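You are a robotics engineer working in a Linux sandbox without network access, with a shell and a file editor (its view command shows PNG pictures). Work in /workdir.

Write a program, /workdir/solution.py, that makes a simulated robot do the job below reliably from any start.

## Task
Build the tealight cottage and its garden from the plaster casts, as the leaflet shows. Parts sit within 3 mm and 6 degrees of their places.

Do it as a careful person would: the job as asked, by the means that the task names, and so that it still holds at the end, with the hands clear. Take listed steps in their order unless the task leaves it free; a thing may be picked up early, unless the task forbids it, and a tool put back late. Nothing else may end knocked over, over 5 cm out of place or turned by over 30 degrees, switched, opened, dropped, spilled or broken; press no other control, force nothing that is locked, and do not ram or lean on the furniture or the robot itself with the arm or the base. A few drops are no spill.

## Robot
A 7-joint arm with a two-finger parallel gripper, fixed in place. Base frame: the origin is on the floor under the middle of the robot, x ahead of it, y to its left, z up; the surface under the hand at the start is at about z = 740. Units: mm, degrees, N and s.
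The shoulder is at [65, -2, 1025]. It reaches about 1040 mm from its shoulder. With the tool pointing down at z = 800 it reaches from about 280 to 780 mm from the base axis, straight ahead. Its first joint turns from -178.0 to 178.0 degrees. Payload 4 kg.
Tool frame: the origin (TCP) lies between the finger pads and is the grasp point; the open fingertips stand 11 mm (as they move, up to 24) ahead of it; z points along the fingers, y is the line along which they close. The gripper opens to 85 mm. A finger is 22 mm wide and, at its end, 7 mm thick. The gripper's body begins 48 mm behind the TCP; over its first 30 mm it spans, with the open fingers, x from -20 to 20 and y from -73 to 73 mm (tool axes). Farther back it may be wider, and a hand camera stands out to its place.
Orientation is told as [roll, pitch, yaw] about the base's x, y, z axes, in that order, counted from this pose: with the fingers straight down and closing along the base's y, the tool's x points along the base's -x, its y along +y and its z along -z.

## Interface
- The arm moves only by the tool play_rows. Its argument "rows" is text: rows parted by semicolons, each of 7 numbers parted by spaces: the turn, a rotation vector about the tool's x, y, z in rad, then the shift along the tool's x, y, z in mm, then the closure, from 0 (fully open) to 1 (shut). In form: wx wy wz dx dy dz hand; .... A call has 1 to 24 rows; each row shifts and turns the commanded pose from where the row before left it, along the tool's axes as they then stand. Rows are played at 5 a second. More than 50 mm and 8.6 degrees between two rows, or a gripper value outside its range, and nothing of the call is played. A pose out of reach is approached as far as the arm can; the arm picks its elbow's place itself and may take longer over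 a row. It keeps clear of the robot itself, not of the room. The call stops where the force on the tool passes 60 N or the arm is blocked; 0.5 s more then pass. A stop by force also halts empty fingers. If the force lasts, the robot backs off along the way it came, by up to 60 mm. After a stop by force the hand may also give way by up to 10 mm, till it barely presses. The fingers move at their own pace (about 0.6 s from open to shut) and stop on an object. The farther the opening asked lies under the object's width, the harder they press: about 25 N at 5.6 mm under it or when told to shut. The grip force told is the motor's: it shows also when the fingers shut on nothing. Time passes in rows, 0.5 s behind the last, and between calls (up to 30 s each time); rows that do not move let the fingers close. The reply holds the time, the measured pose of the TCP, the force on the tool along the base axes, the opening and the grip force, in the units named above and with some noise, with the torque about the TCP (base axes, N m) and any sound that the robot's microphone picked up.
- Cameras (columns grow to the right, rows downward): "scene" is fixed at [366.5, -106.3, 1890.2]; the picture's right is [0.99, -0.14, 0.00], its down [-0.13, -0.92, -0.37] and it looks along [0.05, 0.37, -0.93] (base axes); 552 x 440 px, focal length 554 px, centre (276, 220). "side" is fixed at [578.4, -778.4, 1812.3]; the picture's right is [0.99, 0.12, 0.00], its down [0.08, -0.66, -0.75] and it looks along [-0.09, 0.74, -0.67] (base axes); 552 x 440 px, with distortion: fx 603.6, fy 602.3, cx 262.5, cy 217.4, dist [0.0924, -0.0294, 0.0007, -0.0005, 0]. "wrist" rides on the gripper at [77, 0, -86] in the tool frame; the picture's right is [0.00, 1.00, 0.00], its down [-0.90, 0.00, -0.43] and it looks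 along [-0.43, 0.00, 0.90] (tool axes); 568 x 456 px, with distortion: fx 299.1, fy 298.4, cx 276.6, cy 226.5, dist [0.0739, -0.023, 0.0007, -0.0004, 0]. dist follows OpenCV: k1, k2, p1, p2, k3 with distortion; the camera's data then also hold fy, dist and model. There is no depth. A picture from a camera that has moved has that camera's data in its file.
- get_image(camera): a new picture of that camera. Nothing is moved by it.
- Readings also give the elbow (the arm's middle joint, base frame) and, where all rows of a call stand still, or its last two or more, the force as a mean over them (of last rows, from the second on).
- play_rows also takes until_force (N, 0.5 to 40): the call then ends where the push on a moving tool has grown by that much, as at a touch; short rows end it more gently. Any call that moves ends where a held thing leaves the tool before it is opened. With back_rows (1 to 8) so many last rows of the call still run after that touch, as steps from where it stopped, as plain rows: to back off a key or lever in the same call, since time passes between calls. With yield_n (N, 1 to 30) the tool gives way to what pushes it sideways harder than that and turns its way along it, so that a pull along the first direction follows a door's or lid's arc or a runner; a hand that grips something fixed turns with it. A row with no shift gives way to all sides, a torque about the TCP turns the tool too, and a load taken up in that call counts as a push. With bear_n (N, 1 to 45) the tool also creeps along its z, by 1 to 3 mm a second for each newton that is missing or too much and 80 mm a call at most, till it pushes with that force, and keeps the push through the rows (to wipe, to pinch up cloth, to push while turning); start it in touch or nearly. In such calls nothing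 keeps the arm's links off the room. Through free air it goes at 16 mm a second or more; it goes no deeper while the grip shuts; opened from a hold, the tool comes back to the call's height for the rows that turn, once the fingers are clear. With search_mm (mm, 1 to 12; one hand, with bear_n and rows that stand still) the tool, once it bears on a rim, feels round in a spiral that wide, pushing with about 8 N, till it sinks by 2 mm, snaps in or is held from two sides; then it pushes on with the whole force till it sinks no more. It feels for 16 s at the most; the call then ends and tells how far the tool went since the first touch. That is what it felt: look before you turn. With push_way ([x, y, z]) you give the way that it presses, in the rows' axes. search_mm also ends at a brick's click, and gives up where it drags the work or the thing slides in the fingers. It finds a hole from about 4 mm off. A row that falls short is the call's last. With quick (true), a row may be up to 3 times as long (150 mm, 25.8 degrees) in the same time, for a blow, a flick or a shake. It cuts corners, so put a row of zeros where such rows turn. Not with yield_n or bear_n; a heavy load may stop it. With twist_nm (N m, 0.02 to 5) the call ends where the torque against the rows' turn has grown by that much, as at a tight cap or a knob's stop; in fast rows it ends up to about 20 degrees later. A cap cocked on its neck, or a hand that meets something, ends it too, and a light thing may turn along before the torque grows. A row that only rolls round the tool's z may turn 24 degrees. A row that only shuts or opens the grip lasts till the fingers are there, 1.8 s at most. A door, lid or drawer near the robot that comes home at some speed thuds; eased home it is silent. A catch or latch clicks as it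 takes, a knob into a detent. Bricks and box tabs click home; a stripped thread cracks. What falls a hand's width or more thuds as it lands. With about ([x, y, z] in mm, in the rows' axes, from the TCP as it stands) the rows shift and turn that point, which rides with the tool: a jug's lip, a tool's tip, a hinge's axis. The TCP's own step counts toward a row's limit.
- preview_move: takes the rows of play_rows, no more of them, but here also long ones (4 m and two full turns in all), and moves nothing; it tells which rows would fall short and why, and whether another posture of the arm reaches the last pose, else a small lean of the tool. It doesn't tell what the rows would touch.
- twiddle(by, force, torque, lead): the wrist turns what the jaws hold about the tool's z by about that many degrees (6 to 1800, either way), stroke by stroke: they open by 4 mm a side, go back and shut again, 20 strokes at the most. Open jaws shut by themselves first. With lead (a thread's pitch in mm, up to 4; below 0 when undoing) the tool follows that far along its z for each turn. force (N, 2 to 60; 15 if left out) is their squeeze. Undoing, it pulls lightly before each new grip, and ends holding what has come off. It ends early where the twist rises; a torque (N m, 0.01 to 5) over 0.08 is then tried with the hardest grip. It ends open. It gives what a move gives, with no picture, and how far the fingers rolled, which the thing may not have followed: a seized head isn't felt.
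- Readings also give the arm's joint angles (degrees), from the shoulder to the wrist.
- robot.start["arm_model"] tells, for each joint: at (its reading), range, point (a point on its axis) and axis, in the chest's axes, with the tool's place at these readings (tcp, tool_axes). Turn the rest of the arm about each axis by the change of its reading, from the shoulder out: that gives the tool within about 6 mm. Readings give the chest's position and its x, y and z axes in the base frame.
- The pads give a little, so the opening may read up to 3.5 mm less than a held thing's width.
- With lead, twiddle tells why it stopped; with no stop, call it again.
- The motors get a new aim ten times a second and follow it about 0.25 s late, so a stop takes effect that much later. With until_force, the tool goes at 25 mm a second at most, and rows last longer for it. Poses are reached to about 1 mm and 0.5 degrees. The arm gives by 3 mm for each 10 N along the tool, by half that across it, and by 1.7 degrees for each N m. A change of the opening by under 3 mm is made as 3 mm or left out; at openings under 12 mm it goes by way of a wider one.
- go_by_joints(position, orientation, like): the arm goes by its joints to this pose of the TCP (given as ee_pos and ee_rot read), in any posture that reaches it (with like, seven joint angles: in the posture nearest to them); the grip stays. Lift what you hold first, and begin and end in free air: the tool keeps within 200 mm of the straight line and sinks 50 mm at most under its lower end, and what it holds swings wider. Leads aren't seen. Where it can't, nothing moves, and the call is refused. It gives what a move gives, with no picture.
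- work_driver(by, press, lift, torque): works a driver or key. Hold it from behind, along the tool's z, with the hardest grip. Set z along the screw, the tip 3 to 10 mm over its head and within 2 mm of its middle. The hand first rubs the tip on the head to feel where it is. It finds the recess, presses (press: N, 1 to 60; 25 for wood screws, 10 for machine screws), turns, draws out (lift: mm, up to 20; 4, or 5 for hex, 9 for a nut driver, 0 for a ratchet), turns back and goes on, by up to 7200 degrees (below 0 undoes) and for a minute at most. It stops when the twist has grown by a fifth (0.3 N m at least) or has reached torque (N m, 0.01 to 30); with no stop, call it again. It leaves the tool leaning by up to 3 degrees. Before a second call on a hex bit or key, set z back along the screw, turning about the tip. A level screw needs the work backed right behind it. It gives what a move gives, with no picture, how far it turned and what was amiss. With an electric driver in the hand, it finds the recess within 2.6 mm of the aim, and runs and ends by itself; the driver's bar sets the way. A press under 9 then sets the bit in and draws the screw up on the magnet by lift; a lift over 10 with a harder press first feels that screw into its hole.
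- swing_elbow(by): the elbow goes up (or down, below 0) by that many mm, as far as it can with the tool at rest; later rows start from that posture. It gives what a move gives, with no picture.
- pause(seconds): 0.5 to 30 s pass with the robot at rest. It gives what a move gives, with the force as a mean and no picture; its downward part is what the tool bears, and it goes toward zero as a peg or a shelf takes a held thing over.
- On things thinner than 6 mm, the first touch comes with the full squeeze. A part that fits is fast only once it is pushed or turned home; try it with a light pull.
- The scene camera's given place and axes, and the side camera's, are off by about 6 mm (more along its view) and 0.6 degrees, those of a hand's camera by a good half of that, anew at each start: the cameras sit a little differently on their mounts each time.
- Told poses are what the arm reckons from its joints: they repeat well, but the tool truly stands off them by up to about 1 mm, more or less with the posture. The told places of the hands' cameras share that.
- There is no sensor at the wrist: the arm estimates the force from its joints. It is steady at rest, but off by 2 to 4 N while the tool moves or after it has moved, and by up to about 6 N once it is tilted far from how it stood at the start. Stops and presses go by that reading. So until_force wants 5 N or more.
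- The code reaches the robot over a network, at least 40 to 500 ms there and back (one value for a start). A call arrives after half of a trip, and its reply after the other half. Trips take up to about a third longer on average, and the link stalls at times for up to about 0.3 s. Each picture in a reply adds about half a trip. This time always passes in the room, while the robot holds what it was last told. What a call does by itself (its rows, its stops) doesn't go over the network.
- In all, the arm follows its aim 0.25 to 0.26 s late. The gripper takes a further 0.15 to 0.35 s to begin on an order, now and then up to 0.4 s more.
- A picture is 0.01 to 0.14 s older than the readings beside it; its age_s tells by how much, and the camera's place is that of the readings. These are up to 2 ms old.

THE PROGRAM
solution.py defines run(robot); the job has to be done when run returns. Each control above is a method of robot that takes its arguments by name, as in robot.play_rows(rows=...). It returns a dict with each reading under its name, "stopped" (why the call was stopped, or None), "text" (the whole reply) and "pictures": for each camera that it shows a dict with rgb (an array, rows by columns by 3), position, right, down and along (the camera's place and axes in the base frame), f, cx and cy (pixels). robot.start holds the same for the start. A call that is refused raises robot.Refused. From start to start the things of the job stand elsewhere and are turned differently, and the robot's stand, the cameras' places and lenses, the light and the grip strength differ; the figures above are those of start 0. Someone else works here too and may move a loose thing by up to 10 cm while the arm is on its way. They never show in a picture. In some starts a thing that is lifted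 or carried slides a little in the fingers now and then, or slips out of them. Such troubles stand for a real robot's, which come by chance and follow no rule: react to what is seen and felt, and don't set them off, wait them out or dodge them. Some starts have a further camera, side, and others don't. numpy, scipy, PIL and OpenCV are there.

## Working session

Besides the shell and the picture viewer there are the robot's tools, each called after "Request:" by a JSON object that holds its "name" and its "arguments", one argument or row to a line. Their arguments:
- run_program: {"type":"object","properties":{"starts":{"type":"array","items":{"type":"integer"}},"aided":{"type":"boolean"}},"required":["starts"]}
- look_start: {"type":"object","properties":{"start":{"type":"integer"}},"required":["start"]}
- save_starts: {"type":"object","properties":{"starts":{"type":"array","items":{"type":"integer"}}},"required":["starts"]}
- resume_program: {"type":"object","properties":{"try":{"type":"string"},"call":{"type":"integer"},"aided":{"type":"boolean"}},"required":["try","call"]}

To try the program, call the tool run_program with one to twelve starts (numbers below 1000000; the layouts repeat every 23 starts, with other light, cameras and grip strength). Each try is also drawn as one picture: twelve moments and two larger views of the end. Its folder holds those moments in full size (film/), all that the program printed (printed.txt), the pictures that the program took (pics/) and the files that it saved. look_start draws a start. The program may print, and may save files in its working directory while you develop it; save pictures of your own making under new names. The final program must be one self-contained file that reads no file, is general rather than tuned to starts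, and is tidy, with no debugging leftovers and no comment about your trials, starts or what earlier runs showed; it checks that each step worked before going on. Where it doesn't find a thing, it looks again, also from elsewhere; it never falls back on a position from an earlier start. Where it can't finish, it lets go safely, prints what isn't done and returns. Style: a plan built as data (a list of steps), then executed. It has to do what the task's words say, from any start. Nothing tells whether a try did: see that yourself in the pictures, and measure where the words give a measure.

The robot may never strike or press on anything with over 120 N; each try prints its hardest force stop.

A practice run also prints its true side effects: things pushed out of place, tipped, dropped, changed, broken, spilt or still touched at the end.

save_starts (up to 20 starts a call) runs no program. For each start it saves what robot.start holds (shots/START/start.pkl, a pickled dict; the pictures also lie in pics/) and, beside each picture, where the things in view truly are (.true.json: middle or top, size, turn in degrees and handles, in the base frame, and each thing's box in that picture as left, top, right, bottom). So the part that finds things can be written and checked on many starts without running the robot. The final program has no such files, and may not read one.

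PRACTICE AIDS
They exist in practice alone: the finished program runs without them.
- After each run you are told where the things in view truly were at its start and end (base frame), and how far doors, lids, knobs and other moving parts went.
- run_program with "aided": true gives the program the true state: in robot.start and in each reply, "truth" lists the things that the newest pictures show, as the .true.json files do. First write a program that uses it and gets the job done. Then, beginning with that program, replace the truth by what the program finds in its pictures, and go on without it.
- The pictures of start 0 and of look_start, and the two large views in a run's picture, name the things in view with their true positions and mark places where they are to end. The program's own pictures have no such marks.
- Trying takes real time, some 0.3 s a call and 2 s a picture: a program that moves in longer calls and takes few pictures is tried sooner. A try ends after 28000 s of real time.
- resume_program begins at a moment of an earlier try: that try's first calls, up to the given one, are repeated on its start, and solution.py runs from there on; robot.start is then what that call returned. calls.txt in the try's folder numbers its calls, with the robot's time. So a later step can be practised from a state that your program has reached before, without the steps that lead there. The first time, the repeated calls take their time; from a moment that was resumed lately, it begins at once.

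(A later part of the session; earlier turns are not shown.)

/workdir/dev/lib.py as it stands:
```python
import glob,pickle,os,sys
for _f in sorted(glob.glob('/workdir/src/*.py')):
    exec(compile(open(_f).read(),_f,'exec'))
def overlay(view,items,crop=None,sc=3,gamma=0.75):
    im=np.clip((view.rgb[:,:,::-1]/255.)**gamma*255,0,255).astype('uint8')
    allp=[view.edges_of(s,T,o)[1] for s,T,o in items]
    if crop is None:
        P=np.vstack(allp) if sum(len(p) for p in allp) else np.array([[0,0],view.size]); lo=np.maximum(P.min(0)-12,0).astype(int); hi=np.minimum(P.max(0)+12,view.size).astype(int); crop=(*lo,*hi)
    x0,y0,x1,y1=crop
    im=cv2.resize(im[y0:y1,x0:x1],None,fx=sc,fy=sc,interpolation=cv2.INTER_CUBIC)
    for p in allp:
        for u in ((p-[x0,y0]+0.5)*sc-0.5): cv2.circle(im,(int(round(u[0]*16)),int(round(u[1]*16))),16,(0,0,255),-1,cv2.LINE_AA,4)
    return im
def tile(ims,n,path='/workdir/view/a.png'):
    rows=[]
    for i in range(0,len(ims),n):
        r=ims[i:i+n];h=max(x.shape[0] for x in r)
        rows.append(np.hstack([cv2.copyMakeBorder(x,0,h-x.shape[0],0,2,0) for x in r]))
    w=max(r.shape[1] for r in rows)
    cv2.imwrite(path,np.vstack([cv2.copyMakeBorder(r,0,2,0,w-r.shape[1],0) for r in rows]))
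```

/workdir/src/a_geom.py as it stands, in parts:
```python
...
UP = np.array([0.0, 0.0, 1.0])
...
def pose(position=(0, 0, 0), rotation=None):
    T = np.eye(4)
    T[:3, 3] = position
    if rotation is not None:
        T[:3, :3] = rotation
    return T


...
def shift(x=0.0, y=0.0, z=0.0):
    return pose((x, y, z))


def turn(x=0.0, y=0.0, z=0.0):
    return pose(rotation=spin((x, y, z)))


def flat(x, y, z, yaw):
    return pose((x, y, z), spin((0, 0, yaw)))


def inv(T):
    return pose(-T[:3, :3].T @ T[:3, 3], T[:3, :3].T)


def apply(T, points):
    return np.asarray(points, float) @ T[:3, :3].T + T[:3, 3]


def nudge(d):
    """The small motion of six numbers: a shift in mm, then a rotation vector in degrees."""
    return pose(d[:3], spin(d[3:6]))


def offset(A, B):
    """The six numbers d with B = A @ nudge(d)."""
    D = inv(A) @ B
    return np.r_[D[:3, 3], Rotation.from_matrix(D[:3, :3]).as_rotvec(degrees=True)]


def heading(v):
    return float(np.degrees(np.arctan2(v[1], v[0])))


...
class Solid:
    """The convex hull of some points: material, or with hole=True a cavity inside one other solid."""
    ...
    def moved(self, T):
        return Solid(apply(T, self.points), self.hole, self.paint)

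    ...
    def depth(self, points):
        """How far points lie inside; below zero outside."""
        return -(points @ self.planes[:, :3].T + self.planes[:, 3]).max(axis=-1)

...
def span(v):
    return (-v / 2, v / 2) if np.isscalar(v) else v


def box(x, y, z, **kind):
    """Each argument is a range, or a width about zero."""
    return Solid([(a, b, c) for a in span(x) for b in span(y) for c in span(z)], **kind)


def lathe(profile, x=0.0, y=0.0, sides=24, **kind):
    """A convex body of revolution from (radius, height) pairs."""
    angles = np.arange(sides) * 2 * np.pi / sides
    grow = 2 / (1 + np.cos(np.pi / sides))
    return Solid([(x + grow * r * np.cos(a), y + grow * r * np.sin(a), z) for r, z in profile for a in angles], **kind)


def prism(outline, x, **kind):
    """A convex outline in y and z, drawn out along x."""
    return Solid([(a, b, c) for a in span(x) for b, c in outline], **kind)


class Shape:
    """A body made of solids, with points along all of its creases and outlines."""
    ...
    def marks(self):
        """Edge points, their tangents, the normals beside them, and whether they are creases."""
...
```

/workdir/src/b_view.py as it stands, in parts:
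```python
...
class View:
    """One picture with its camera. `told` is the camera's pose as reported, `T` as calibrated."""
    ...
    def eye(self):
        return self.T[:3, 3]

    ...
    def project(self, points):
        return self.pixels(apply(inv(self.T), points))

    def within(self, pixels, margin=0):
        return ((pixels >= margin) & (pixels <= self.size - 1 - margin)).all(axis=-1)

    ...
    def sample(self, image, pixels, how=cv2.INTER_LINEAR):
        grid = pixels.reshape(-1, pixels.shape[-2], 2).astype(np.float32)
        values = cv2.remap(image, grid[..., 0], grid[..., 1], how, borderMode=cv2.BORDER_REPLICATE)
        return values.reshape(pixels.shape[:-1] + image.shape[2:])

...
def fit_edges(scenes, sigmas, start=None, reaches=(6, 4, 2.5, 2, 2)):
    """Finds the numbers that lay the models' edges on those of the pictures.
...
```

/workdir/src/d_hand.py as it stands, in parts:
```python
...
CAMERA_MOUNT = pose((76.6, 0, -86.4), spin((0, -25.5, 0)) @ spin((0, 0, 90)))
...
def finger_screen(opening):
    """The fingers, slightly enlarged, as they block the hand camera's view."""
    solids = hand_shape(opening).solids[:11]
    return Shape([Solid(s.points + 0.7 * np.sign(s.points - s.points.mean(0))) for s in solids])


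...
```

View /workdir/view/a.png

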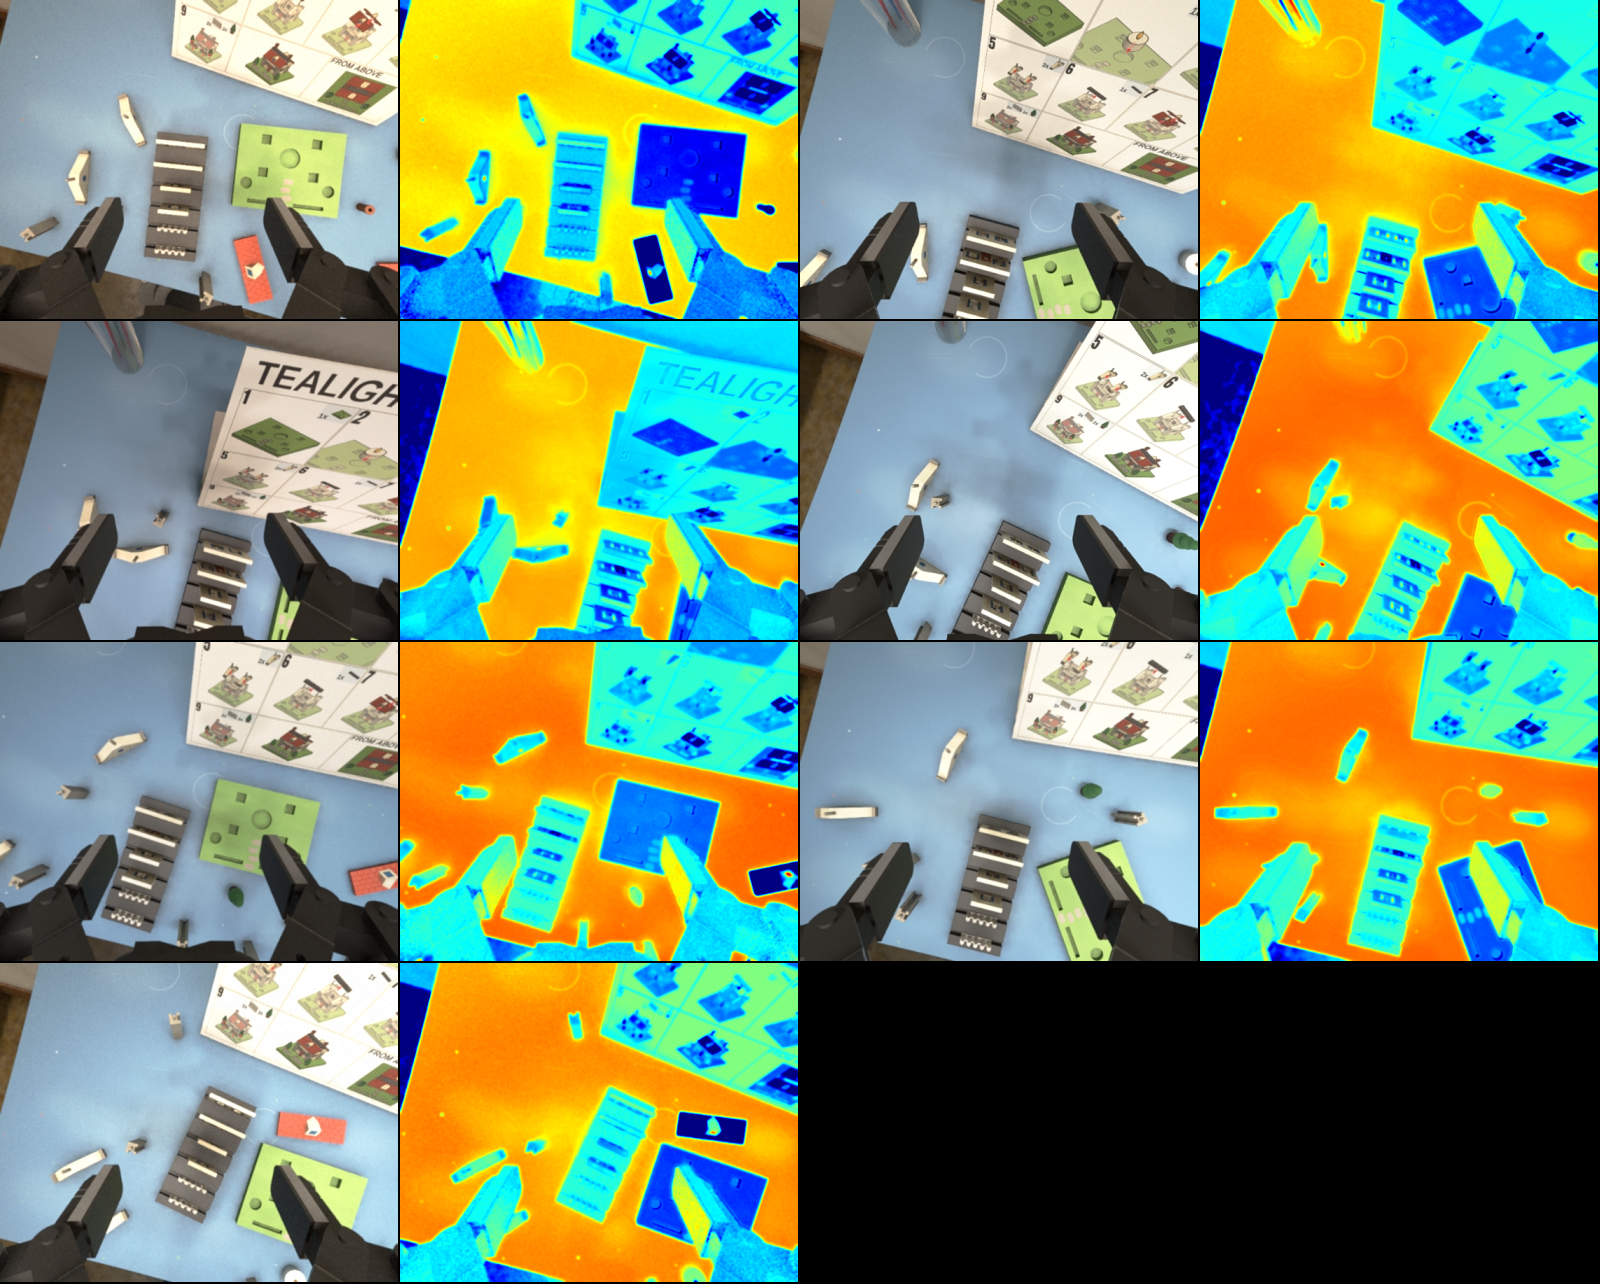

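```bash
cd /workdir && cat > src/c_kit.py <<'E'
# ---------------------------------------------------------------- the kit and the plan

TABLE = 740.0
ROUND = tuple(range(0, 360, 15))

# A way to hold a part: the axis along which the jaws close, the part's width there, the outline of
# the faces that the pads meet (in the other two axes), spots on them to aim at, and a cost.
Grip = namedtuple("Grip", "axis width face spots cost")


def patch(u, v):
    (u0, u1), (v0, v1) = span(u), span(v)
    return [(u0, v0), (u1, v0), (u1, v1), (u0, v1)]


class Kind:
    """A sort of thing.

    `tint` is its colour beside the table's, `turns` are the turns about its z that leave it the same,
    and `twins` are poses with the same outline, which only a close look tells apart.
    """

    def __init__(self, name, solids, tint, turns=(0, 180), twins=(), grips=(), step=2.0):
        self.name, self.shape, self.tint = name, Shape(solids, step), np.array(tint)
        self.turns, self.twins, self.grips = turns, twins, grips

    @cached_property
    def rests(self):
        """The different ways in which it can lie on a level top, the upright one first."""
        if not self.grips:
            return [np.eye(4)]
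        corners = self.shape.corners
        volumes = [s.hull.volume for s in self.shape.material]
        weight = np.average([s.points.mean(0) for s in self.shape.material], axis=0, weights=volumes)
        hull, found = Solid(corners), {}
        for plane in sorted(hull.planes, key=lambda p: p[2]):
            down, height = plane[:3], -(plane[:3] @ weight + plane[3])
            if hull.depth(weight + height * down) > -1e-3 and (down[2] < -0.99 or height < 2.2 * np.ptp(corners, axis=0).min()):
                T = pose(rotation=Rotation.align_vectors([-UP], [down])[0].as_matrix())
                T[:3, 3] = -apply(T, self.shape.centre)
                T[2, 3] = -apply(T, corners)[:, 2].min() + T[2, 3]
                found.setdefault((round(height / 1.5), round(down[2] * 3)), T)
        return list(found.values())


def wall(name, length):
    return Kind(name, [box(length, 6.85, (0, 55.4))], (-0.6, 0.0, 0.2), grips=[
        Grip(1, 6.85, patch(length, (0, 55.4)), [(0, 46), (-14, 46), (14, 46), (-length / 2 + 9, 28), (length / 2 - 9, 28)], 0.0),
        Grip(0, length, patch(6.85, (0, 55.4)), [(0, 42), (0, 28)], 1.5),
        Grip(2, 55.4, patch(length, 6.85), [(0, 0), (-length / 4, 0), (length / 4, 0)], 2.0)])


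def both_sides(solid):
    return [solid, solid.moved(turn(z=180))]


BASE = Kind("base", [box(200, 162, (0, 16)), lathe([(19.6, 10.2), (19.6, 16)], 0, 23, sides=36, hole=True)]
            + [box((x - 9.3, x + 9.3), (y - 9.3, y + 9.3), (7.2, 16), hole=True) for x in (-48, 48) for y in (-9, 55)]
            + [lathe([(11.5, 8.2), (11.5, 16)], x, -33, hole=True) for x in (-78, 78)]
            + [box((x - 28.45, x + 28.45), (-70.85, -63.15), (8.2, 16), hole=True) for x in (-44, 44)],
            (-0.8, 0.35, 0.1), turns=(0,), twins=[turn(z=180)])
SLOTS = [shift(0, y, 8) for y in range(-100, 101, 40)]
RACK = Kind("rack", [box(100, 244, (2, 18))] + [box(100, (y - 4.6, y + 4.6), (8, 18), hole=True) for y in range(-100, 101, 40)],
            (-0.4, 0.0, -0.5), step=3.0)
TEALIGHT = Kind("tealight", [lathe([(19.1, 0), (19.1, 16.5)], sides=36), lathe([(2.4, 16.5), (4.6, 23.4), (0.4, 34)], sides=12)],
                (-0.4, 0.0, 0.4), turns=ROUND, step=3.0, grips=[Grip(1, 38.2, patch(9, (0, 16.5)), [(0, 12)], 0.0)])
POST = Kind("post", [box(17.8, 17.8, (0, 64.6)), box((5, 8.9), 8.2, (0, 64.6), hole=True), box(8.2, (5, 8.9), (0, 64.6), hole=True),
                     lathe([(2.9, 64.6), (2.9, 69.3), (1.75, 72)], sides=12)],
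            (-0.5, 0.0, -0.3), turns=(0,), twins=[turn(z=a) for a in (90, 180, 270)], step=1.5,
            grips=[Grip(axis, 17.8, patch(17.8, (0, 64.6)), [(0, 52), (0, 43), (0, 33)], 0.0) for axis in (0, 1)])
SIDE_WALL, DOOR_WALL, WINDOW_WALL = wall("side wall", 52.7), wall("door wall", 84.5), wall("window wall", 84.5)
GABLE = Kind("gable", [prism([(-46, 0), (46, 0), (46, 7.5), (8.5, 36.7), (-8.5, 36.7), (-46, 7.5)], 18),
                       lathe([(2.95, 36.7), (2.95, 56), (1.77, 59)], sides=12)]
             + both_sides(prism([(46, 0), (46, 7.5), (50.3, 12.6), (53.1, 10.2), (51.5, 0)], 18)), (-0.6, 0.0, 0.3),
             grips=[Grip(0, 18, [(-46, 0), (46, 0), (46, 7.5), (8.5, 36.7), (-8.5, 36.7), (-46, 7.5)], [(0, 22)], 0.0),
                    Grip(2, 36.7, patch(18, (4, 8.5)), [(0, 14)], 2.0)])
RIDGE = Kind("ridge", [box(123.6, 15.7, (0, 11.4))] + both_sides(lathe([(3.7, 0), (3.7, 11.4)], 48, sides=16, hole=True)),
             (-0.35, 0.0, -0.4), grips=[Grip(1, 15.7, patch(123.6, (0, 11.4)), [(0, 7)], 0.0),
                                        Grip(2, 11.4, patch(80, 15.7), [(0, 0)], 1.0)])
DORMER = [(-14, 9.5), (-3.3, 22.3), (12.5, 9.5)]
SLAB = Kind("slab", [box(123.5, 46, (4, 9.5)),
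                     Solid([(x, y, z) for x in (-11, 11) for y, z in DORMER] + [(0, 0.2, 27), (0, 22.2, 9.5)])]
            + both_sides(box((32.5, 37.5), 35, (0, 4))), (-1.3, -0.25, 0.0), turns=(0,), twins=[turn(z=180)],
            grips=[Grip(0, 22, DORMER, [(-2, 15)], 0.0), Grip(1, 46, patch(123.5, (4, 9.5)), [(0, 7)], 0.5)])
POT = Kind("chimney pot", [lathe([(7.45, 0), (7.45, 19.3)]), lathe([(9, 19.3), (9, 23.9)]),
                           lathe([(3.55, 0), (3.55, 19.3)], sides=16, hole=True), lathe([(3.55, 19.3), (3.55, 23.9)], sides=16, hole=True)],
           (-1.0, -0.15, -0.3), turns=ROUND, grips=[Grip(1, 18, patch(6, (19.3, 23.9)), [(0, 21.6)], 0.0)])
FENCE = Kind("fence", [box(56, 7, (0, 11))]
             + [Solid([(x + u, y, z) for u, z in [(-3.45, 11), (3.45, 11), (3.45, 28), (0, 32), (-3.45, 28)] for y in (-3, 3)])
                for x in range(-24, 25, 12)], (-0.5, 0.0, 0.2), step=1.5,
             grips=[Grip(1, 6, patch(56, (12, 29)), [(0, 22)], 0.0), Grip(0, 55, patch(6, (12, 28)), [(0, 22)], 0.5)])
FIR = Kind("fir", [lathe([(10.9, 0), (10.9, 17.7)]), lathe([(12.2, 17.7), (15.2, 19.6), (10.3, 30.2)]),
                   lathe([(10.3, 30.2), (12.4, 32.2), (7.2, 42.5)]), lathe([(7.2, 42.5), (9, 44.5), (0.6, 59)])],
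           (-0.3, 0.35, -0.8), turns=ROUND, grips=[Grip(1, 30.4, patch(7, (17.6, 21.6)), [(0, 19.6)], 0.0)])
RACKED = [FENCE, SIDE_WALL, DOOR_WALL, WINDOW_WALL]
PARTS = [TEALIGHT, POST, GABLE, RIDGE, SLAB, POT, FIR] + RACKED

# One part to set: its place in the base's frame, how far it slides in along its own z, and the
# earlier steps whose parts guide it there.
Step = namedtuple("Step", "name kind place depth guides")
ROOF = shift(0, -46, 79.5) @ turn(x=38) @ shift(0, 23.9, -4)
PLAN = [
    Step("tealight", TEALIGHT, flat(0, 23, 10.2, 0), 5.8, ()),
    Step("front left post", POST, flat(-48, -9, 7.2, 0), 8.8, ()),
    Step("front right post", POST, flat(48, -9, 7.2, 90), 8.8, ()),
    Step("back right post", POST, flat(48, 55, 7.2, 180), 8.8, ()),
    Step("back left post", POST, flat(-48, 55, 7.2, 270), 8.8, ()),
    Step("window wall", WINDOW_WALL, flat(0, 55, 16, 0), 56, ("back left post", "back right post")),
    Step("left wall", SIDE_WALL, flat(-48, 23, 16, 90), 56, ("front left post", "back left post")),
    Step("right wall", SIDE_WALL, flat(48, 23, 16, 90), 56, ("front right post", "back right post")),
    Step("door wall", DOOR_WALL, flat(0, -9, 16, 0), 56, ("front left post", "front right post")),
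    Step("left gable", GABLE, flat(-48, 23, 72, 0), 7.2, ("front left post", "back left post")),
    Step("right gable", GABLE, flat(48, 23, 72, 0), 7.2, ("front right post", "back right post")),
    Step("ridge", RIDGE, flat(0, 23, 108.7, 0), 22.3, ("left gable", "right gable")),
    Step("back slab", SLAB, flat(0, 23, 0, 180) @ ROOF, 7, ("left gable", "right gable")),
    Step("front slab", SLAB, flat(0, 23, 0, 0) @ ROOF, 7, ("left gable", "right gable")),
    Step("left chimney pot", POT, flat(-48, 23, 120.2, 0), 11, ("left gable",)),
    Step("right chimney pot", POT, flat(48, 23, 120.2, 0), 11, ("right gable",)),
    Step("left fence", FENCE, flat(-44, -67, 8.2, 0), 7.8, ()),
    Step("right fence", FENCE, flat(44, -67, 8.2, 0), 7.8, ()),
    Step("left fir", FIR, flat(-78, -33, 8.2, 0), 7.8, ()),
    Step("right fir", FIR, flat(78, -33, 8.2, 0), 7.8, ()),
]
E
cat > dev/s3.py <<'E'
exec(open('/workdir/dev/lib.py').read())
np.set_printoptions(precision=2,suppress=True)
for k in PARTS:
    print(k.name,len(k.shape.marks[0]),[(T[2,:3].round(2).tolist(),round(apply(T,k.shape.centre)[2],1)) for T in k.rests])
E
python3 dev/s3.py; python3 -c "import scipy,cv2,numpy;print(scipy.__version__,cv2.__version__,numpy.__version__)"
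```

```text
tealight 336 [([0.0, 0.0, 1.0], np.float64(17.0)), ([1.0, 0.09, 0.0], np.float64(19.1)), ([-0.29, -0.62, -0.73], np.float64(12.7)), ([-0.0, 0.0, -1.0], np.float64(17.0))]
post 704 [([0.0, 0.0, 1.0], np.float64(36.0)), ([1.0, 0.0, 0.0], np.float64(8.9))]
gable 490 [([0.0, 0.0, 1.0], np.float64(29.5)), ([1.0, -0.0, 0.0], np.float64(9.0)), ([0.0, 0.69, -0.72], np.float64(22.6))]
ridge 516 [([0.0, 0.0, 1.0], np.float64(5.7)), ([0.0, 1.0, 0.0], np.float64(7.8)), ([-0.0, 0.0, -1.0], np.float64(5.7))]
slab 679 [([0.0, 0.0, 1.0], np.float64(13.5)), ([0.0, 1.0, 0.0], np.float64(23.0)), ([-0.0, -0.61, -0.79], np.float64(10.8)), ([0.27, 0.0, -0.96], np.float64(13.0))]
chimney pot 568 [([0.0, 0.0, 1.0], np.float64(12.0)), ([0.92, -0.38, 0.08], np.float64(8.3)), ([-0.0, 0.0, -1.0], np.float64(12.0))]
fir 888 [([0.0, 0.0, 1.0], np.float64(29.5)), ([-0.9, 0.37, 0.21], np.float64(16.9)), ([0.59, 0.77, -0.22], np.float64(12.6)), ([-0.0, 0.0, -1.0], np.float64(29.5))]
fence 612 [([0.0, 0.0, 1.0], np.float64(16.0)), ([0.0, 1.0, -0.02], np.float64(3.4))]
side wall 224 [([0.0, 0.0, 1.0], np.float64(27.7)), ([0.0, 1.0, 0.0], np.float64(3.4))]
door wall 288 [([0.0, 0.0, 1.0], np.float64(27.7)), ([0.0, 1.0, 0.0], np.float64(3.4))]
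window wall 288 [([0.0, 0.0, 1.0], np.float64(27.7)), ([0.0, 1.0, 0.0], np.float64(3.4))]
1.16.1 4.12.0 2.3.5
```

```bash
cd /workdir && sed -i 's/(4.6, 23.4), (0.4, 34)/(4.6, 23.4), (0, 34)/; s/(9, 44.5), (0.6, 59)/(9, 44.5), (0, 60)/' src/c_kit.py && cat > src/e_find.py <<'E'
# ---------------------------------------------------------------- finding things on the table

CELL = 2.0
TINT_SPREAD = np.array([0.25, 0.15, 0.5])


class Thing:
    """Something in the room: one of the kit's kinds, or clutter (kind None) that only has to be avoided."""

    def __init__(self, kind, T, shape=None):
        self.kind, self.T, self.shape = kind, T, shape or kind.shape

    @property
    def centre(self):
        return apply(self.T, self.shape.centre)

    @property
    def body(self):
        return self.shape, self.T


def tints(rgb):
    """Per pixel, on log scales: blue against red, green against both, and brightness."""
    r, g, b = np.log(cv2.GaussianBlur(rgb.astype(np.float32), (0, 0), 0.7) + 6).transpose(2, 0, 1)
    return np.dstack([b - r, g - (r + b) / 2, (r + g + b) / 3])


def table_tint(views):
    """The colour of the table top, which is the bluest large area in the pictures."""
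    values = np.vstack([tints(view.rgb)[::4, ::4].reshape(-1, 3) for view in views])
    return np.median(values[values[:, 0] > np.percentile(values[:, 0], 92) - 0.12], axis=0)


def is_table(tint):
    """For tints taken relative to the table's."""
    return np.hypot(np.minimum(tint[..., 0], tint[..., 0] / 2), 1.3 * tint[..., 1]) < 0.19


def cast_on_table(eye, points):
    """Where the lines from an eye through points meet the table."""
    return eye[:2] + (points[:, :2] - eye[:2]) * (eye[2] - TABLE) / np.maximum(eye[2] - points[:, 2:], 20)


def paint(image, outlines, value):
    for outline in outlines:
        hull = cv2.convexHull(np.clip(outline, -4000, 4000).astype(np.float32))
        cv2.fillConvexPoly(image, np.round(hull * 8).astype(np.int32), value, shift=3)
    return image


def hand_mask(view):
    shape, tool = view.screens[0]
    mask = paint(np.zeros(view.rgb.shape[:2], np.uint8), [view.project(apply(tool, s.points)) for s in shape.solids], 1)
    return cv2.dilate(mask, np.ones((15, 15))) > 0


class Chart:
    """Pictures laid flat on the table. In each layer, 1 is covered by something, -1 bare and 0 unknown."""

    def __init__(self, views, table):
        reach = np.vstack([view.eye[:2] + 1.1 * (view.eye[2] - TABLE) * np.array([[-1], [1]]) for view in views])
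        self.origin = reach.min(0)
        cells = np.stack(np.meshgrid(*(np.arange(a, b, CELL) for a, b in zip(self.origin, reach.max(0)))), axis=-1)
        points = np.dstack([cells, np.full(cells.shape[:2], TABLE)])
        self.eyes, self.layers, self.tints = [view.eye for view in views], [], []
        for view in views:
            pixels = view.project(points)
            tint = view.sample(tints(view.rgb) - table.astype(np.float32), pixels)
            seen = view.within(pixels, 2) & (view.sample(hand_mask(view).astype(np.uint8), pixels) == 0)
            bare = seen & is_table(tint)
            tint[..., 2] -= np.median(tint[bare, 2]) if bare.any() else 0
            self.layers.append(np.where(bare, -1, seen).astype(np.int8))
            self.tints.append(tint.astype(np.float16))
        self.bare = (np.array(self.layers) < 0).any(axis=0)
        self.top = cv2.convexHull(np.argwhere(cv2.erode(self.bare.astype(np.uint8), np.ones((7, 7))))[:, ::-1])[:, 0]
        inside = paint(np.zeros(self.bare.shape, np.uint8), [self.top], 1)
        for layer in self.layers:
            layer *= inside.astype(np.int8)

    def cells(self, xy):
        return (np.asarray(xy)[..., :2] - self.origin) / CELL

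    def shadow(self, k, shape, T):
        return [self.cells(cast_on_table(self.eyes[k], apply(T, s.points))) for s in shape.material]

    def explain(self, thing):
        """Takes a thing's outline out of each layer."""
        for k, layer in enumerate(self.layers):
            mask = paint(np.zeros(layer.shape, np.uint8), self.shadow(k, *thing.body), 1)
            layer[(cv2.dilate(mask, np.ones((5, 5))) > 0) & (layer > 0)] = 0
        foot = paint(np.zeros(self.bare.shape, np.uint8), [self.cells(apply(thing.T, thing.shape.corners))], 1)
        self.bare |= cv2.dilate(foot, np.ones((5, 5))) > 0

    def blobs(self):
        """The patches of table that no picture shows bare, the largest first, as lists of cells."""
        covered = ((np.array(self.layers) > 0).any(axis=0) & ~self.bare).astype(np.uint8)
        count, labels = cv2.connectedComponents(cv2.morphologyEx(covered, cv2.MORPH_OPEN, np.ones((3, 3))), connectivity=4)
        cells = np.argwhere(labels)
        found = [cells[labels[tuple(cells.T)] == k][:, ::-1] for k in range(1, count)]
        return sorted((b for b in found if len(b) * CELL ** 2 > 90), key=len, reverse=True)

    def tint_of(self, blob):
        x, y = blob.T
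        return np.median(np.vstack([t[y, x][layer[y, x] > 0] for t, layer in zip(self.tints, self.layers)]).astype(float), axis=0)

    def match(self, blob, shape, T):
        """Slides a posed shape over a blob: how well its outline agrees at best (-1 to 1), and its pose there."""
        low, high = blob.min(0), blob.max(0)
        middle = (low + high) // 2
        play = np.maximum((high - low - np.ptp(apply(T, shape.corners)[:, :2], axis=0) / CELL) // 2, 0).astype(int) + 4
        T = shift(*(self.origin + middle * CELL), TABLE) @ T
        agreed = known = 0.0
        for k, layer in enumerate(self.layers):
            if layer[blob[:, 1], blob[:, 0]].mean() > 0.3:
                outlines = self.shadow(k, shape, T)
                corner = np.floor(np.vstack(outlines).min(0)).astype(int) - 4
                size = np.ceil(np.vstack(outlines).max(0)).astype(int) + 5 - corner
                inner = paint(np.zeros(size[::-1], np.uint8), [o - corner for o in outlines], 1)
                outer = cv2.dilate(inner, np.ones((7, 7))).astype(np.float32)
                window = cv2.warpAffine(layer.astype(np.int16), np.c_[np.eye(2), play - corner].astype(float),
                                        tuple(map(int, size + 2 * play)), flags=cv2.INTER_NEAREST).astype(np.float32)
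                agreed = agreed + cv2.matchTemplate(window, 2 * inner - outer, cv2.TM_CCORR)
                known = known + cv2.matchTemplate(0.85 * np.abs(window) + 0.15, outer, cv2.TM_CCORR)
        if np.isscalar(known):
            return -1.0, T
        y, x = np.unravel_index(np.argmax(agreed / known), known.shape)
        return float((agreed / known)[y, x]), shift(*(CELL * (np.array([x, y]) - play))) @ T

    def recognise(self, blob, kinds):
        """The best reading of a blob as (merit, thing)."""
        tint, area = self.tint_of(blob), len(blob) * CELL ** 2
        angle = cv2.minAreaRect(blob)[2]
        best = (0.0, None)
        for kind in kinds:
            odd = 0.04 * (((tint - kind.tint) / TINT_SPREAD) ** 2).sum()
            for n, rest in enumerate(kind.rests):
                corners = apply(rest, kind.shape.corners)
                foot = cv2.contourArea(cv2.convexHull(corners[:, :2].astype(np.float32)))
                if odd < 0.5 and 0.4 * foot < area < 3 * foot + 2000:
                    half = n == 0 and (kind.twins or kind.turns != (0,))
                    yaws = [0] if kind.turns is ROUND and abs(rest[2, 2]) > 0.99 else range(0, 180 if half else 360, 15)
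                    for yaw in yaws:
                        score, T = self.match(blob, kind.shape, turn(z=angle + yaw) @ rest)
                        if score - odd - 0.05 * (n > 0) > best[0]:
                            best = (score - odd - 0.05 * (n > 0), Thing(kind, T))
        return best
E
cat > dev/lg.py <<'E'
exec(open('/workdir/dev/lib.py').read())
np.set_printoptions(precision=2,suppress=True,linewidth=170)
import time,json
def mkview(l,K,corr=np.eye(4)):
    tag,rgb,told,o=l[:4]
    p=dict(K,rgb=rgb,position=told[:3,3],right=told[:3,0],down=told[:3,1],along=told[:3,2])
    v=View(p,corr);v.tool=v.told@inv(CAMERA_MOUNT);v.opening=o;v.screens=[(finger_screen(int(round(o))),v.tool)];v.tag=tag
    return v
def load(r):
    log,K=pickle.load(open(r+'/log.pkl','rb'))
    return [mkview(l,K) for l in log]
def truth(s):
    th={}
    for f in glob.glob(f'/workdir/shots/{s%23}/pics/*.true.json'):
        for t in json.load(open(f))['things']: th[(t['name'],tuple(t['centre']))]=t
    return list(th.values())
E
cat > dev/s4.py <<'E'
exec(open('/workdir/dev/lg.py').read())
ims=[]
for r in sys.argv[1:]:
    V=[v for v in load(r) if v.tag=='survey']
    t=time.time();tt=table_tint(V);ch=Chart(V,tt);print(r,tt,time.time()-t)
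    im=np.zeros(ch.bare.shape+(3,),'uint8');im[ch.bare]=(120,70,30)
    for b in ch.blobs():
        im[b[:,1],b[:,0]]=255
        t=time.time();m,th=ch.recognise(b,[BASE,RACK]+PARTS)
        print(' ',(ch.origin+b.mean(0)*CELL).round(),len(b)*4,ch.tint_of(b),'%.2f'%m,th and (th.kind.name,th.T[2,2].round(1)),'%.1fs'%(time.time()-t))
        if th:
            for s in th.shape.material: cv2.polylines(im,[cv2.convexHull(ch.cells(apply(th.T,s.points)).round().astype('int32'))],True,(0,0,255))
    ims.append(im[::-1])
tile(ims,2)
E
python3 dev/s4.py runs/007_start5 runs/008_start6
```

```text
runs/007_start5 [0.19 0.03 5.12] 0.7899541854858398
  [673. 670.] 77000 [-0.4 -0.   0.3] 0.51 ('base', np.float64(1.0)) 0.2s
  [545. 470.] 33884 [-0.68  0.31 -0.  ] 0.89 ('base', np.float64(1.0)) 0.3s
  [332. 534.] 23108 [-0.41 -0.02 -0.5 ] 0.83 ('rack', np.float64(1.0)) 0.3s
  [592. 165.] 6392 [-1.15 -0.23 -0.26] 0.82 ('slab', np.float64(1.0)) 0.8s
  [389. 335.] 6372 [-1.12 -0.23 -0.24] 0.83 ('slab', np.float64(1.0)) 1.2s
  [329. 707.] 2328 [-0.41  0.01  0.01] 0.71 ('gable', np.float64(1.0)) 1.5s
  [189. 656.] 2280 [-0.44  0.01 -0.  ] 0.79 ('gable', np.float64(1.0)) 1.5s
  [735. 185.] 1816 [-0.37 -0.04 -0.36] 0.77 ('ridge', np.float64(1.0)) 1.3s
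  [760. 384.] 1216 [-0.29  0.    0.39] 0.85 ('tealight', np.float64(1.0)) 0.6s
  [906. 286.] 484 [-0.31  0.34 -0.84] 0.80 ('fir', np.float64(1.0)) 0.2s
  [769. 126.] 436 [-0.31  0.36 -0.87] 0.78 ('fir', np.float64(1.0)) 0.3s
  [116. 517.] 340 [-0.4  -0.   -0.77] 0.68 ('post', np.float64(1.0)) 0.2s
  [ 94. 610.] 336 [-0.4  -0.01 -0.63] 0.75 ('post', np.float64(1.0)) 0.3s
  [298. 365.] 300 [-0.42 -0.01 -0.63] 0.70 ('post', np.float64(1.0)) 0.3s
  [215. 568.] 288 [-0.4  -0.   -0.65] 0.79 ('post', np.float64(1.0)) 0.1s
  [675.  19.] 264 [-0.76 -0.11 -0.65] 0.78 ('chimney pot', np.float64(1.0)) 0.1s
  [987. 399.] 188 [-0.34 -0.02 -0.14] 0.51 ('fence', np.float64(1.0)) 0.0s
  [632. 334.] 156 [-0.79 -0.11 -0.98] 0.70 ('chimney pot', np.float64(1.0)) 0.1s
runs/008_start6 [0.32 0.04 5.23] 0.8363687992095947
  [699. 621.] 74904 [-0.4  -0.03  0.29] 0.67 ('rack', np.float64(1.0)) 0.2s
  [468. 319.] 30184 [-0.69  0.28 -0.01] 0.83 ('base', np.float64(1.0)) 0.3s
  [312. 454.] 19464 [-0.41 -0.03 -0.51] 0.80 ('rack', np.float64(1.0)) 0.2s
  [876. 226.] 5028 [-1.23 -0.26 -0.3 ] 0.75 ('slab', np.float64(1.0)) 0.8s
  [565. 120.] 4620 [-1.13 -0.25 -0.23] 0.77 ('slab', np.float64(1.0)) 1.3s
  [149. 705.] 1360 [-0.47 -0.01  0.15] 0.72 ('gable', np.float64(1.0)) 1.0s
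  [374. 702.] 896 [-0.43 -0.01 -0.14] 0.64 ('gable', np.float64(1.0)) 0.7s
  [614.  15.] 784 [-0.32 -0.03  0.19] 0.81 ('tealight', np.float64(-0.7)) 0.7s
  [1007.  336.] 724 [-0.4  -0.02 -0.12] 0.58 ('fence', np.float64(1.0)) 0.4s
  [704. -47.] 168 [-0.38  0.09 -1.09] 0.51 ('post', np.float64(1.0)) 0.2s
  [939. 456.] 124 [-0.39 -0.03  0.29] 0.00 None 0.0s
  [165. 591.] 112 [-0.37 -0.02 -0.73] 0.22 ('chimney pot', np.float64(1.0)) 0.0s
  [562. 511.] 92 [-0.35  0.27 -0.82] 0.00 None 0.0s
```

View /workdir/view/a.png

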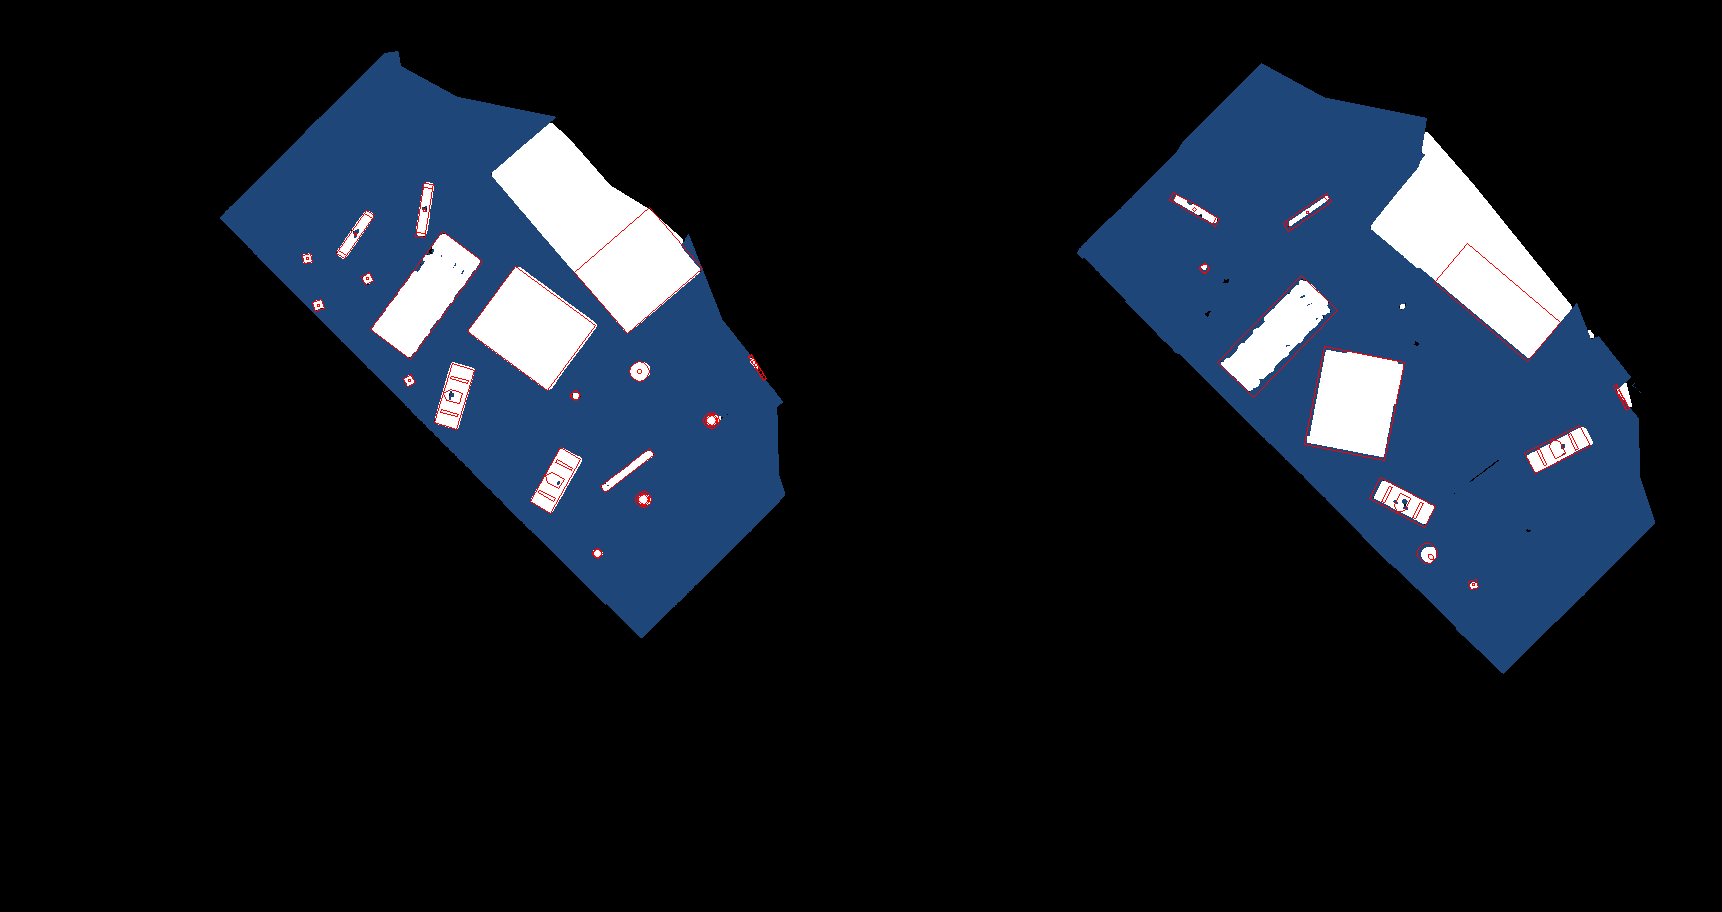

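```bash
cd /workdir && cat >> src/e_find.py <<'E'


def calibrate(far, near, guess):
    """Fits the base and the hand camera's mount together. Returns (support, base pose, camera correction)."""
    results = []
    for T in (guess, guess @ BASE.twins[0]):
        def scenes(views):
            return lambda d: [(view, view.told @ nudge(d[6:]), BASE.shape, T @ nudge(d[:6]), ()) for view in views]
        sigmas = [8, 8, 0, 0, 0, 4, 4, 4, 4, 0.4, 0.4, 0.4]
        fit = fit_edges(scenes(far), sigmas, reaches=(10, 7, 4))
        fit = fit_edges(scenes(far + near), sigmas, fit.values, reaches=(8, 6, 4, 3))
        fit = fit_edges(scenes(near), sigmas, fit.values, reaches=(3, 2, 2))
        results.append((fit.support, T @ nudge(fit.values[:6]), nudge(fit.values[6:])))
    return max(results, key=lambda r: r[0])
E
cat > dev/s5.py <<'E'
exec(open('/workdir/dev/lg.py').read())
ims=[]
for r in sys.argv[1:]:
    A=load(r);V=[v for v in A if v.tag=='survey'];C=[v for v in A if v.tag=='cal']
    t=time.time();tt=table_tint(V);ch=Chart(V,tt)
    m,th=max((ch.recognise(b,[BASE]) for b in ch.blobs()),key=lambda x:x[0])
    s,T,corr=calibrate(V,C,th.T);tr=truth(int(r.split('start')[1]))
    print(r,'%.2f'%m,'%.2f'%s,T[:2,3],round(heading(T[:,0]),1),offset(np.eye(4),corr),[(x['centre'],x['yaw']) for x in tr if 'base' in x['name']],'%.1fs'%(time.time()-t))
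    pickle.dump((corr,T),open(r+'/corr.pkl','wb'))
    for v in A: v.T=v.told@corr
    ch=Chart(V,tt)
    im=np.zeros(ch.bare.shape+(3,),'uint8');im[ch.bare]=(120,70,30);out=[]
    for b in ch.blobs():
        im[b[:,1],b[:,0]]=255
        t=time.time();m,th=ch.recognise(b,[BASE,RACK]+PARTS)
        out.append('%s%s %.2f'%(th and th.kind.name,'' if not th or th.T[2,2]>.99 else '(LYING)',m)+(' %s %d %s'%((ch.origin+b.mean(0)*CELL).round(),len(b)*4,ch.tint_of(b)) if m<0.66 else ''))
        if th:
            for s in th.shape.material: cv2.polylines(im,[cv2.convexHull(ch.cells(apply(th.T,s.points)).round().astype('int32'))],True,(0,0,255))
    print('   ','; '.join(out))
    x,y,w,h=cv2.boundingRect(ch.top);ims.append(im[y:y+h,x:x+w][::-1])
tile(ims,3)
E
python3 dev/s5.py runs/008*
```

```text
runs/008_start0 0.86 0.97 [397.55 270.16] -106.4 [-0.81 -3.41  4.33  0.08 -0.17  0.09] [([398.0, 271.0, 748.0], -106.0)] 3.8s
    base 0.49 [618. 580.] 93756 [-0.43 -0.01  0.29]; base 0.88; rack 0.85; door wall(LYING) 0.54 [991. 246.] 13080 [-0.46 -0.01 -0.24]; slab 0.85; slab 0.82; gable 0.84; ridge 0.74; gable 0.55 [ 15. 578.] 896 [-0.48  0.01 -0.12]; post(LYING) 0.52 [-34. 550.] 872 [-0.47  0.01 -0.16]; tealight 0.79; fir 0.85; post 0.77; post 0.26 [570. 126.] 256 [-0.3   0.36 -0.87]; post 0.75; post 0.79; chimney pot 0.71; post 0.77; chimney pot 0.76; chimney pot 0.31 [363. 945.] 124 [-0.57 -0.22 -0.49]; chimney pot 0.11 [387. 913.] 112 [-0.39 -0.14 -0.48]; chimney pot 0.05 [398. 926.] 104 [-0.34 -0.03 -0.37]
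runs/008_start10 0.91 0.97 [458.55 218.25] -134.6 [ 1.09  0.74 -0.27  0.02  0.32  0.35] [([459.0, 218.0, 748.0], -134.0)] 4.1s
    None 0.00 [640. 505.] 123400 [-0.42 -0.    0.28]; base 0.92; rack 0.82; door wall(LYING) 0.61 [1009.  215.] 9112 [-0.45 -0.01 -0.28]; slab 0.83; slab 0.82; gable 0.85; ridge 0.80; door wall 0.47 [974. 382.] 1316 [-0.38 -0.    0.31]; post(LYING) 0.56 [265. 497.] 788 [-0.42  0.01  0.12]; post(LYING) 0.52 [212. 524.] 780 [-0.46  0.02  0.05]; tealight 0.81; fence 0.40 [428. 882.] 668 [-0.33 -0.06 -0.45]; post 0.51 [430. 842.] 432 [-0.31  0.01 -0.2 ]; fir 0.80; fir 0.78; post 0.84; post 0.75; post 0.77; post 0.74; post 0.26 [407. 886.] 148 [-0.26 -0.01 -0.34]; chimney pot 0.78; post 0.47 [413. 834.] 144 [-0.23  0.05 -0.28]; chimney pot 0.70; post 0.25 [431. 906.] 128 [-0.28 -0.04 -0.36]
runs/008_start2 0.85 0.98 [479.79 -56.19] -93.5 [-1.38  0.93  2.    0.1  -0.45  0.69] [([481.0, -56.0, 748.0], -93.0)] 4.4s
    None 0.00 [900. -40.] 108196 [-0.38 -0.02  0.31]; base 0.87; rack 0.81; door wall(LYING) 0.64 [ 911. -466.] 8776 [-0.47 -0.02 -0.21]; slab 0.81; slab 0.79; door wall(LYING) 0.54 [1015.  265.] 2312 [-0.38 -0.02  0.37]; ridge 0.78; tealight 0.81; post(LYING) 0.58 [491. 336.] 848 [-0.4  -0.01  0.16]; post(LYING) 0.57 [477. 283.] 780 [-0.38 -0.01  0.17]; post(LYING) 0.55 [609. 363.] 776 [-0.42 -0.   -0.06]; post(LYING) 0.54 [665. 357.] 568 [-0.45 -0.   -0.13]; fence 0.44 [970. 394.] 384 [-0.31 -0.08 -0.55]; fir 0.77; post 0.30 [ 701. -126.] 276 [-0.34  0.32 -0.99]; fence 0.63 [958. 418.] 200 [-0.42 -0.16 -0.58]; post 0.77; post 0.79; post 0.72; chimney pot 0.79; chimney pot 0.71; chimney pot 0.21 [621. 314.] 108 [-0.39 -0.01 -0.74]
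runs/008_start3 0.86 0.97 [476.27 465.28] -43.6 [ 2.27 -0.56 -4.46 -0.16  0.15 -0.06] [([476.0, 466.0, 748.0], -44.0)] 3.4s
    base 0.49 [671. 630.] 94856 [-0.42 -0.01  0.35]; base 0.88; rack 0.85; slab 0.84; slab 0.83; ridge 0.65 [965. 372.] 5104 [-0.49 -0.02 -0.2 ]; gable 0.79; gable 0.82; tealight 0.85; ridge(LYING) 0.77; fir 0.78; post 0.21 [376. 382.] 276 [-0.3   0.37 -0.95]; post 0.73; post 0.74; post 0.76; post 0.78; chimney pot 0.68; chimney pot 0.74
runs/008_start6 0.83 0.97 [467.84 315.45] -101.0 [ 0.95 -2.03  6.67  0.09  0.3   0.31] [([467.0, 315.0, 748.0], -101.0)] 3.5s
    rack 0.69; base 0.90; rack 0.86; slab 0.86; slab 0.84; gable 0.86; gable 0.86; ridge 0.76; tealight 0.86; fence(LYING) 0.67; fir 0.80; fir 0.82; post 0.80; chimney pot 0.78; post 0.79; post 0.75; post 0.75; chimney pot 0.74
runs/008_start9 0.88 0.98 [494.47 355.  ] -48.6 [-1.73 -3.99  1.33  0.02 -0.07 -0.31] [([494.0, 355.0, 748.0], -49.0)] 3.5s
    base 0.45 [700. 621.] 83872 [-0.36 -0.02  0.28]; base 0.89; rack 0.83; slab 0.85; slab 0.83; gable 0.86; gable 0.86; post(LYING) 0.70; ridge 0.73; tealight 0.76; tealight 0.38 [942. 466.] 512 [-0.35 -0.03  0.29]; fir 0.80; post 0.35 [464. 143.] 272 [-0.32  0.33 -0.99]; post 0.82; post 0.72; post 0.74; chimney pot 0.81; post 0.76; chimney pot 0.72
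```

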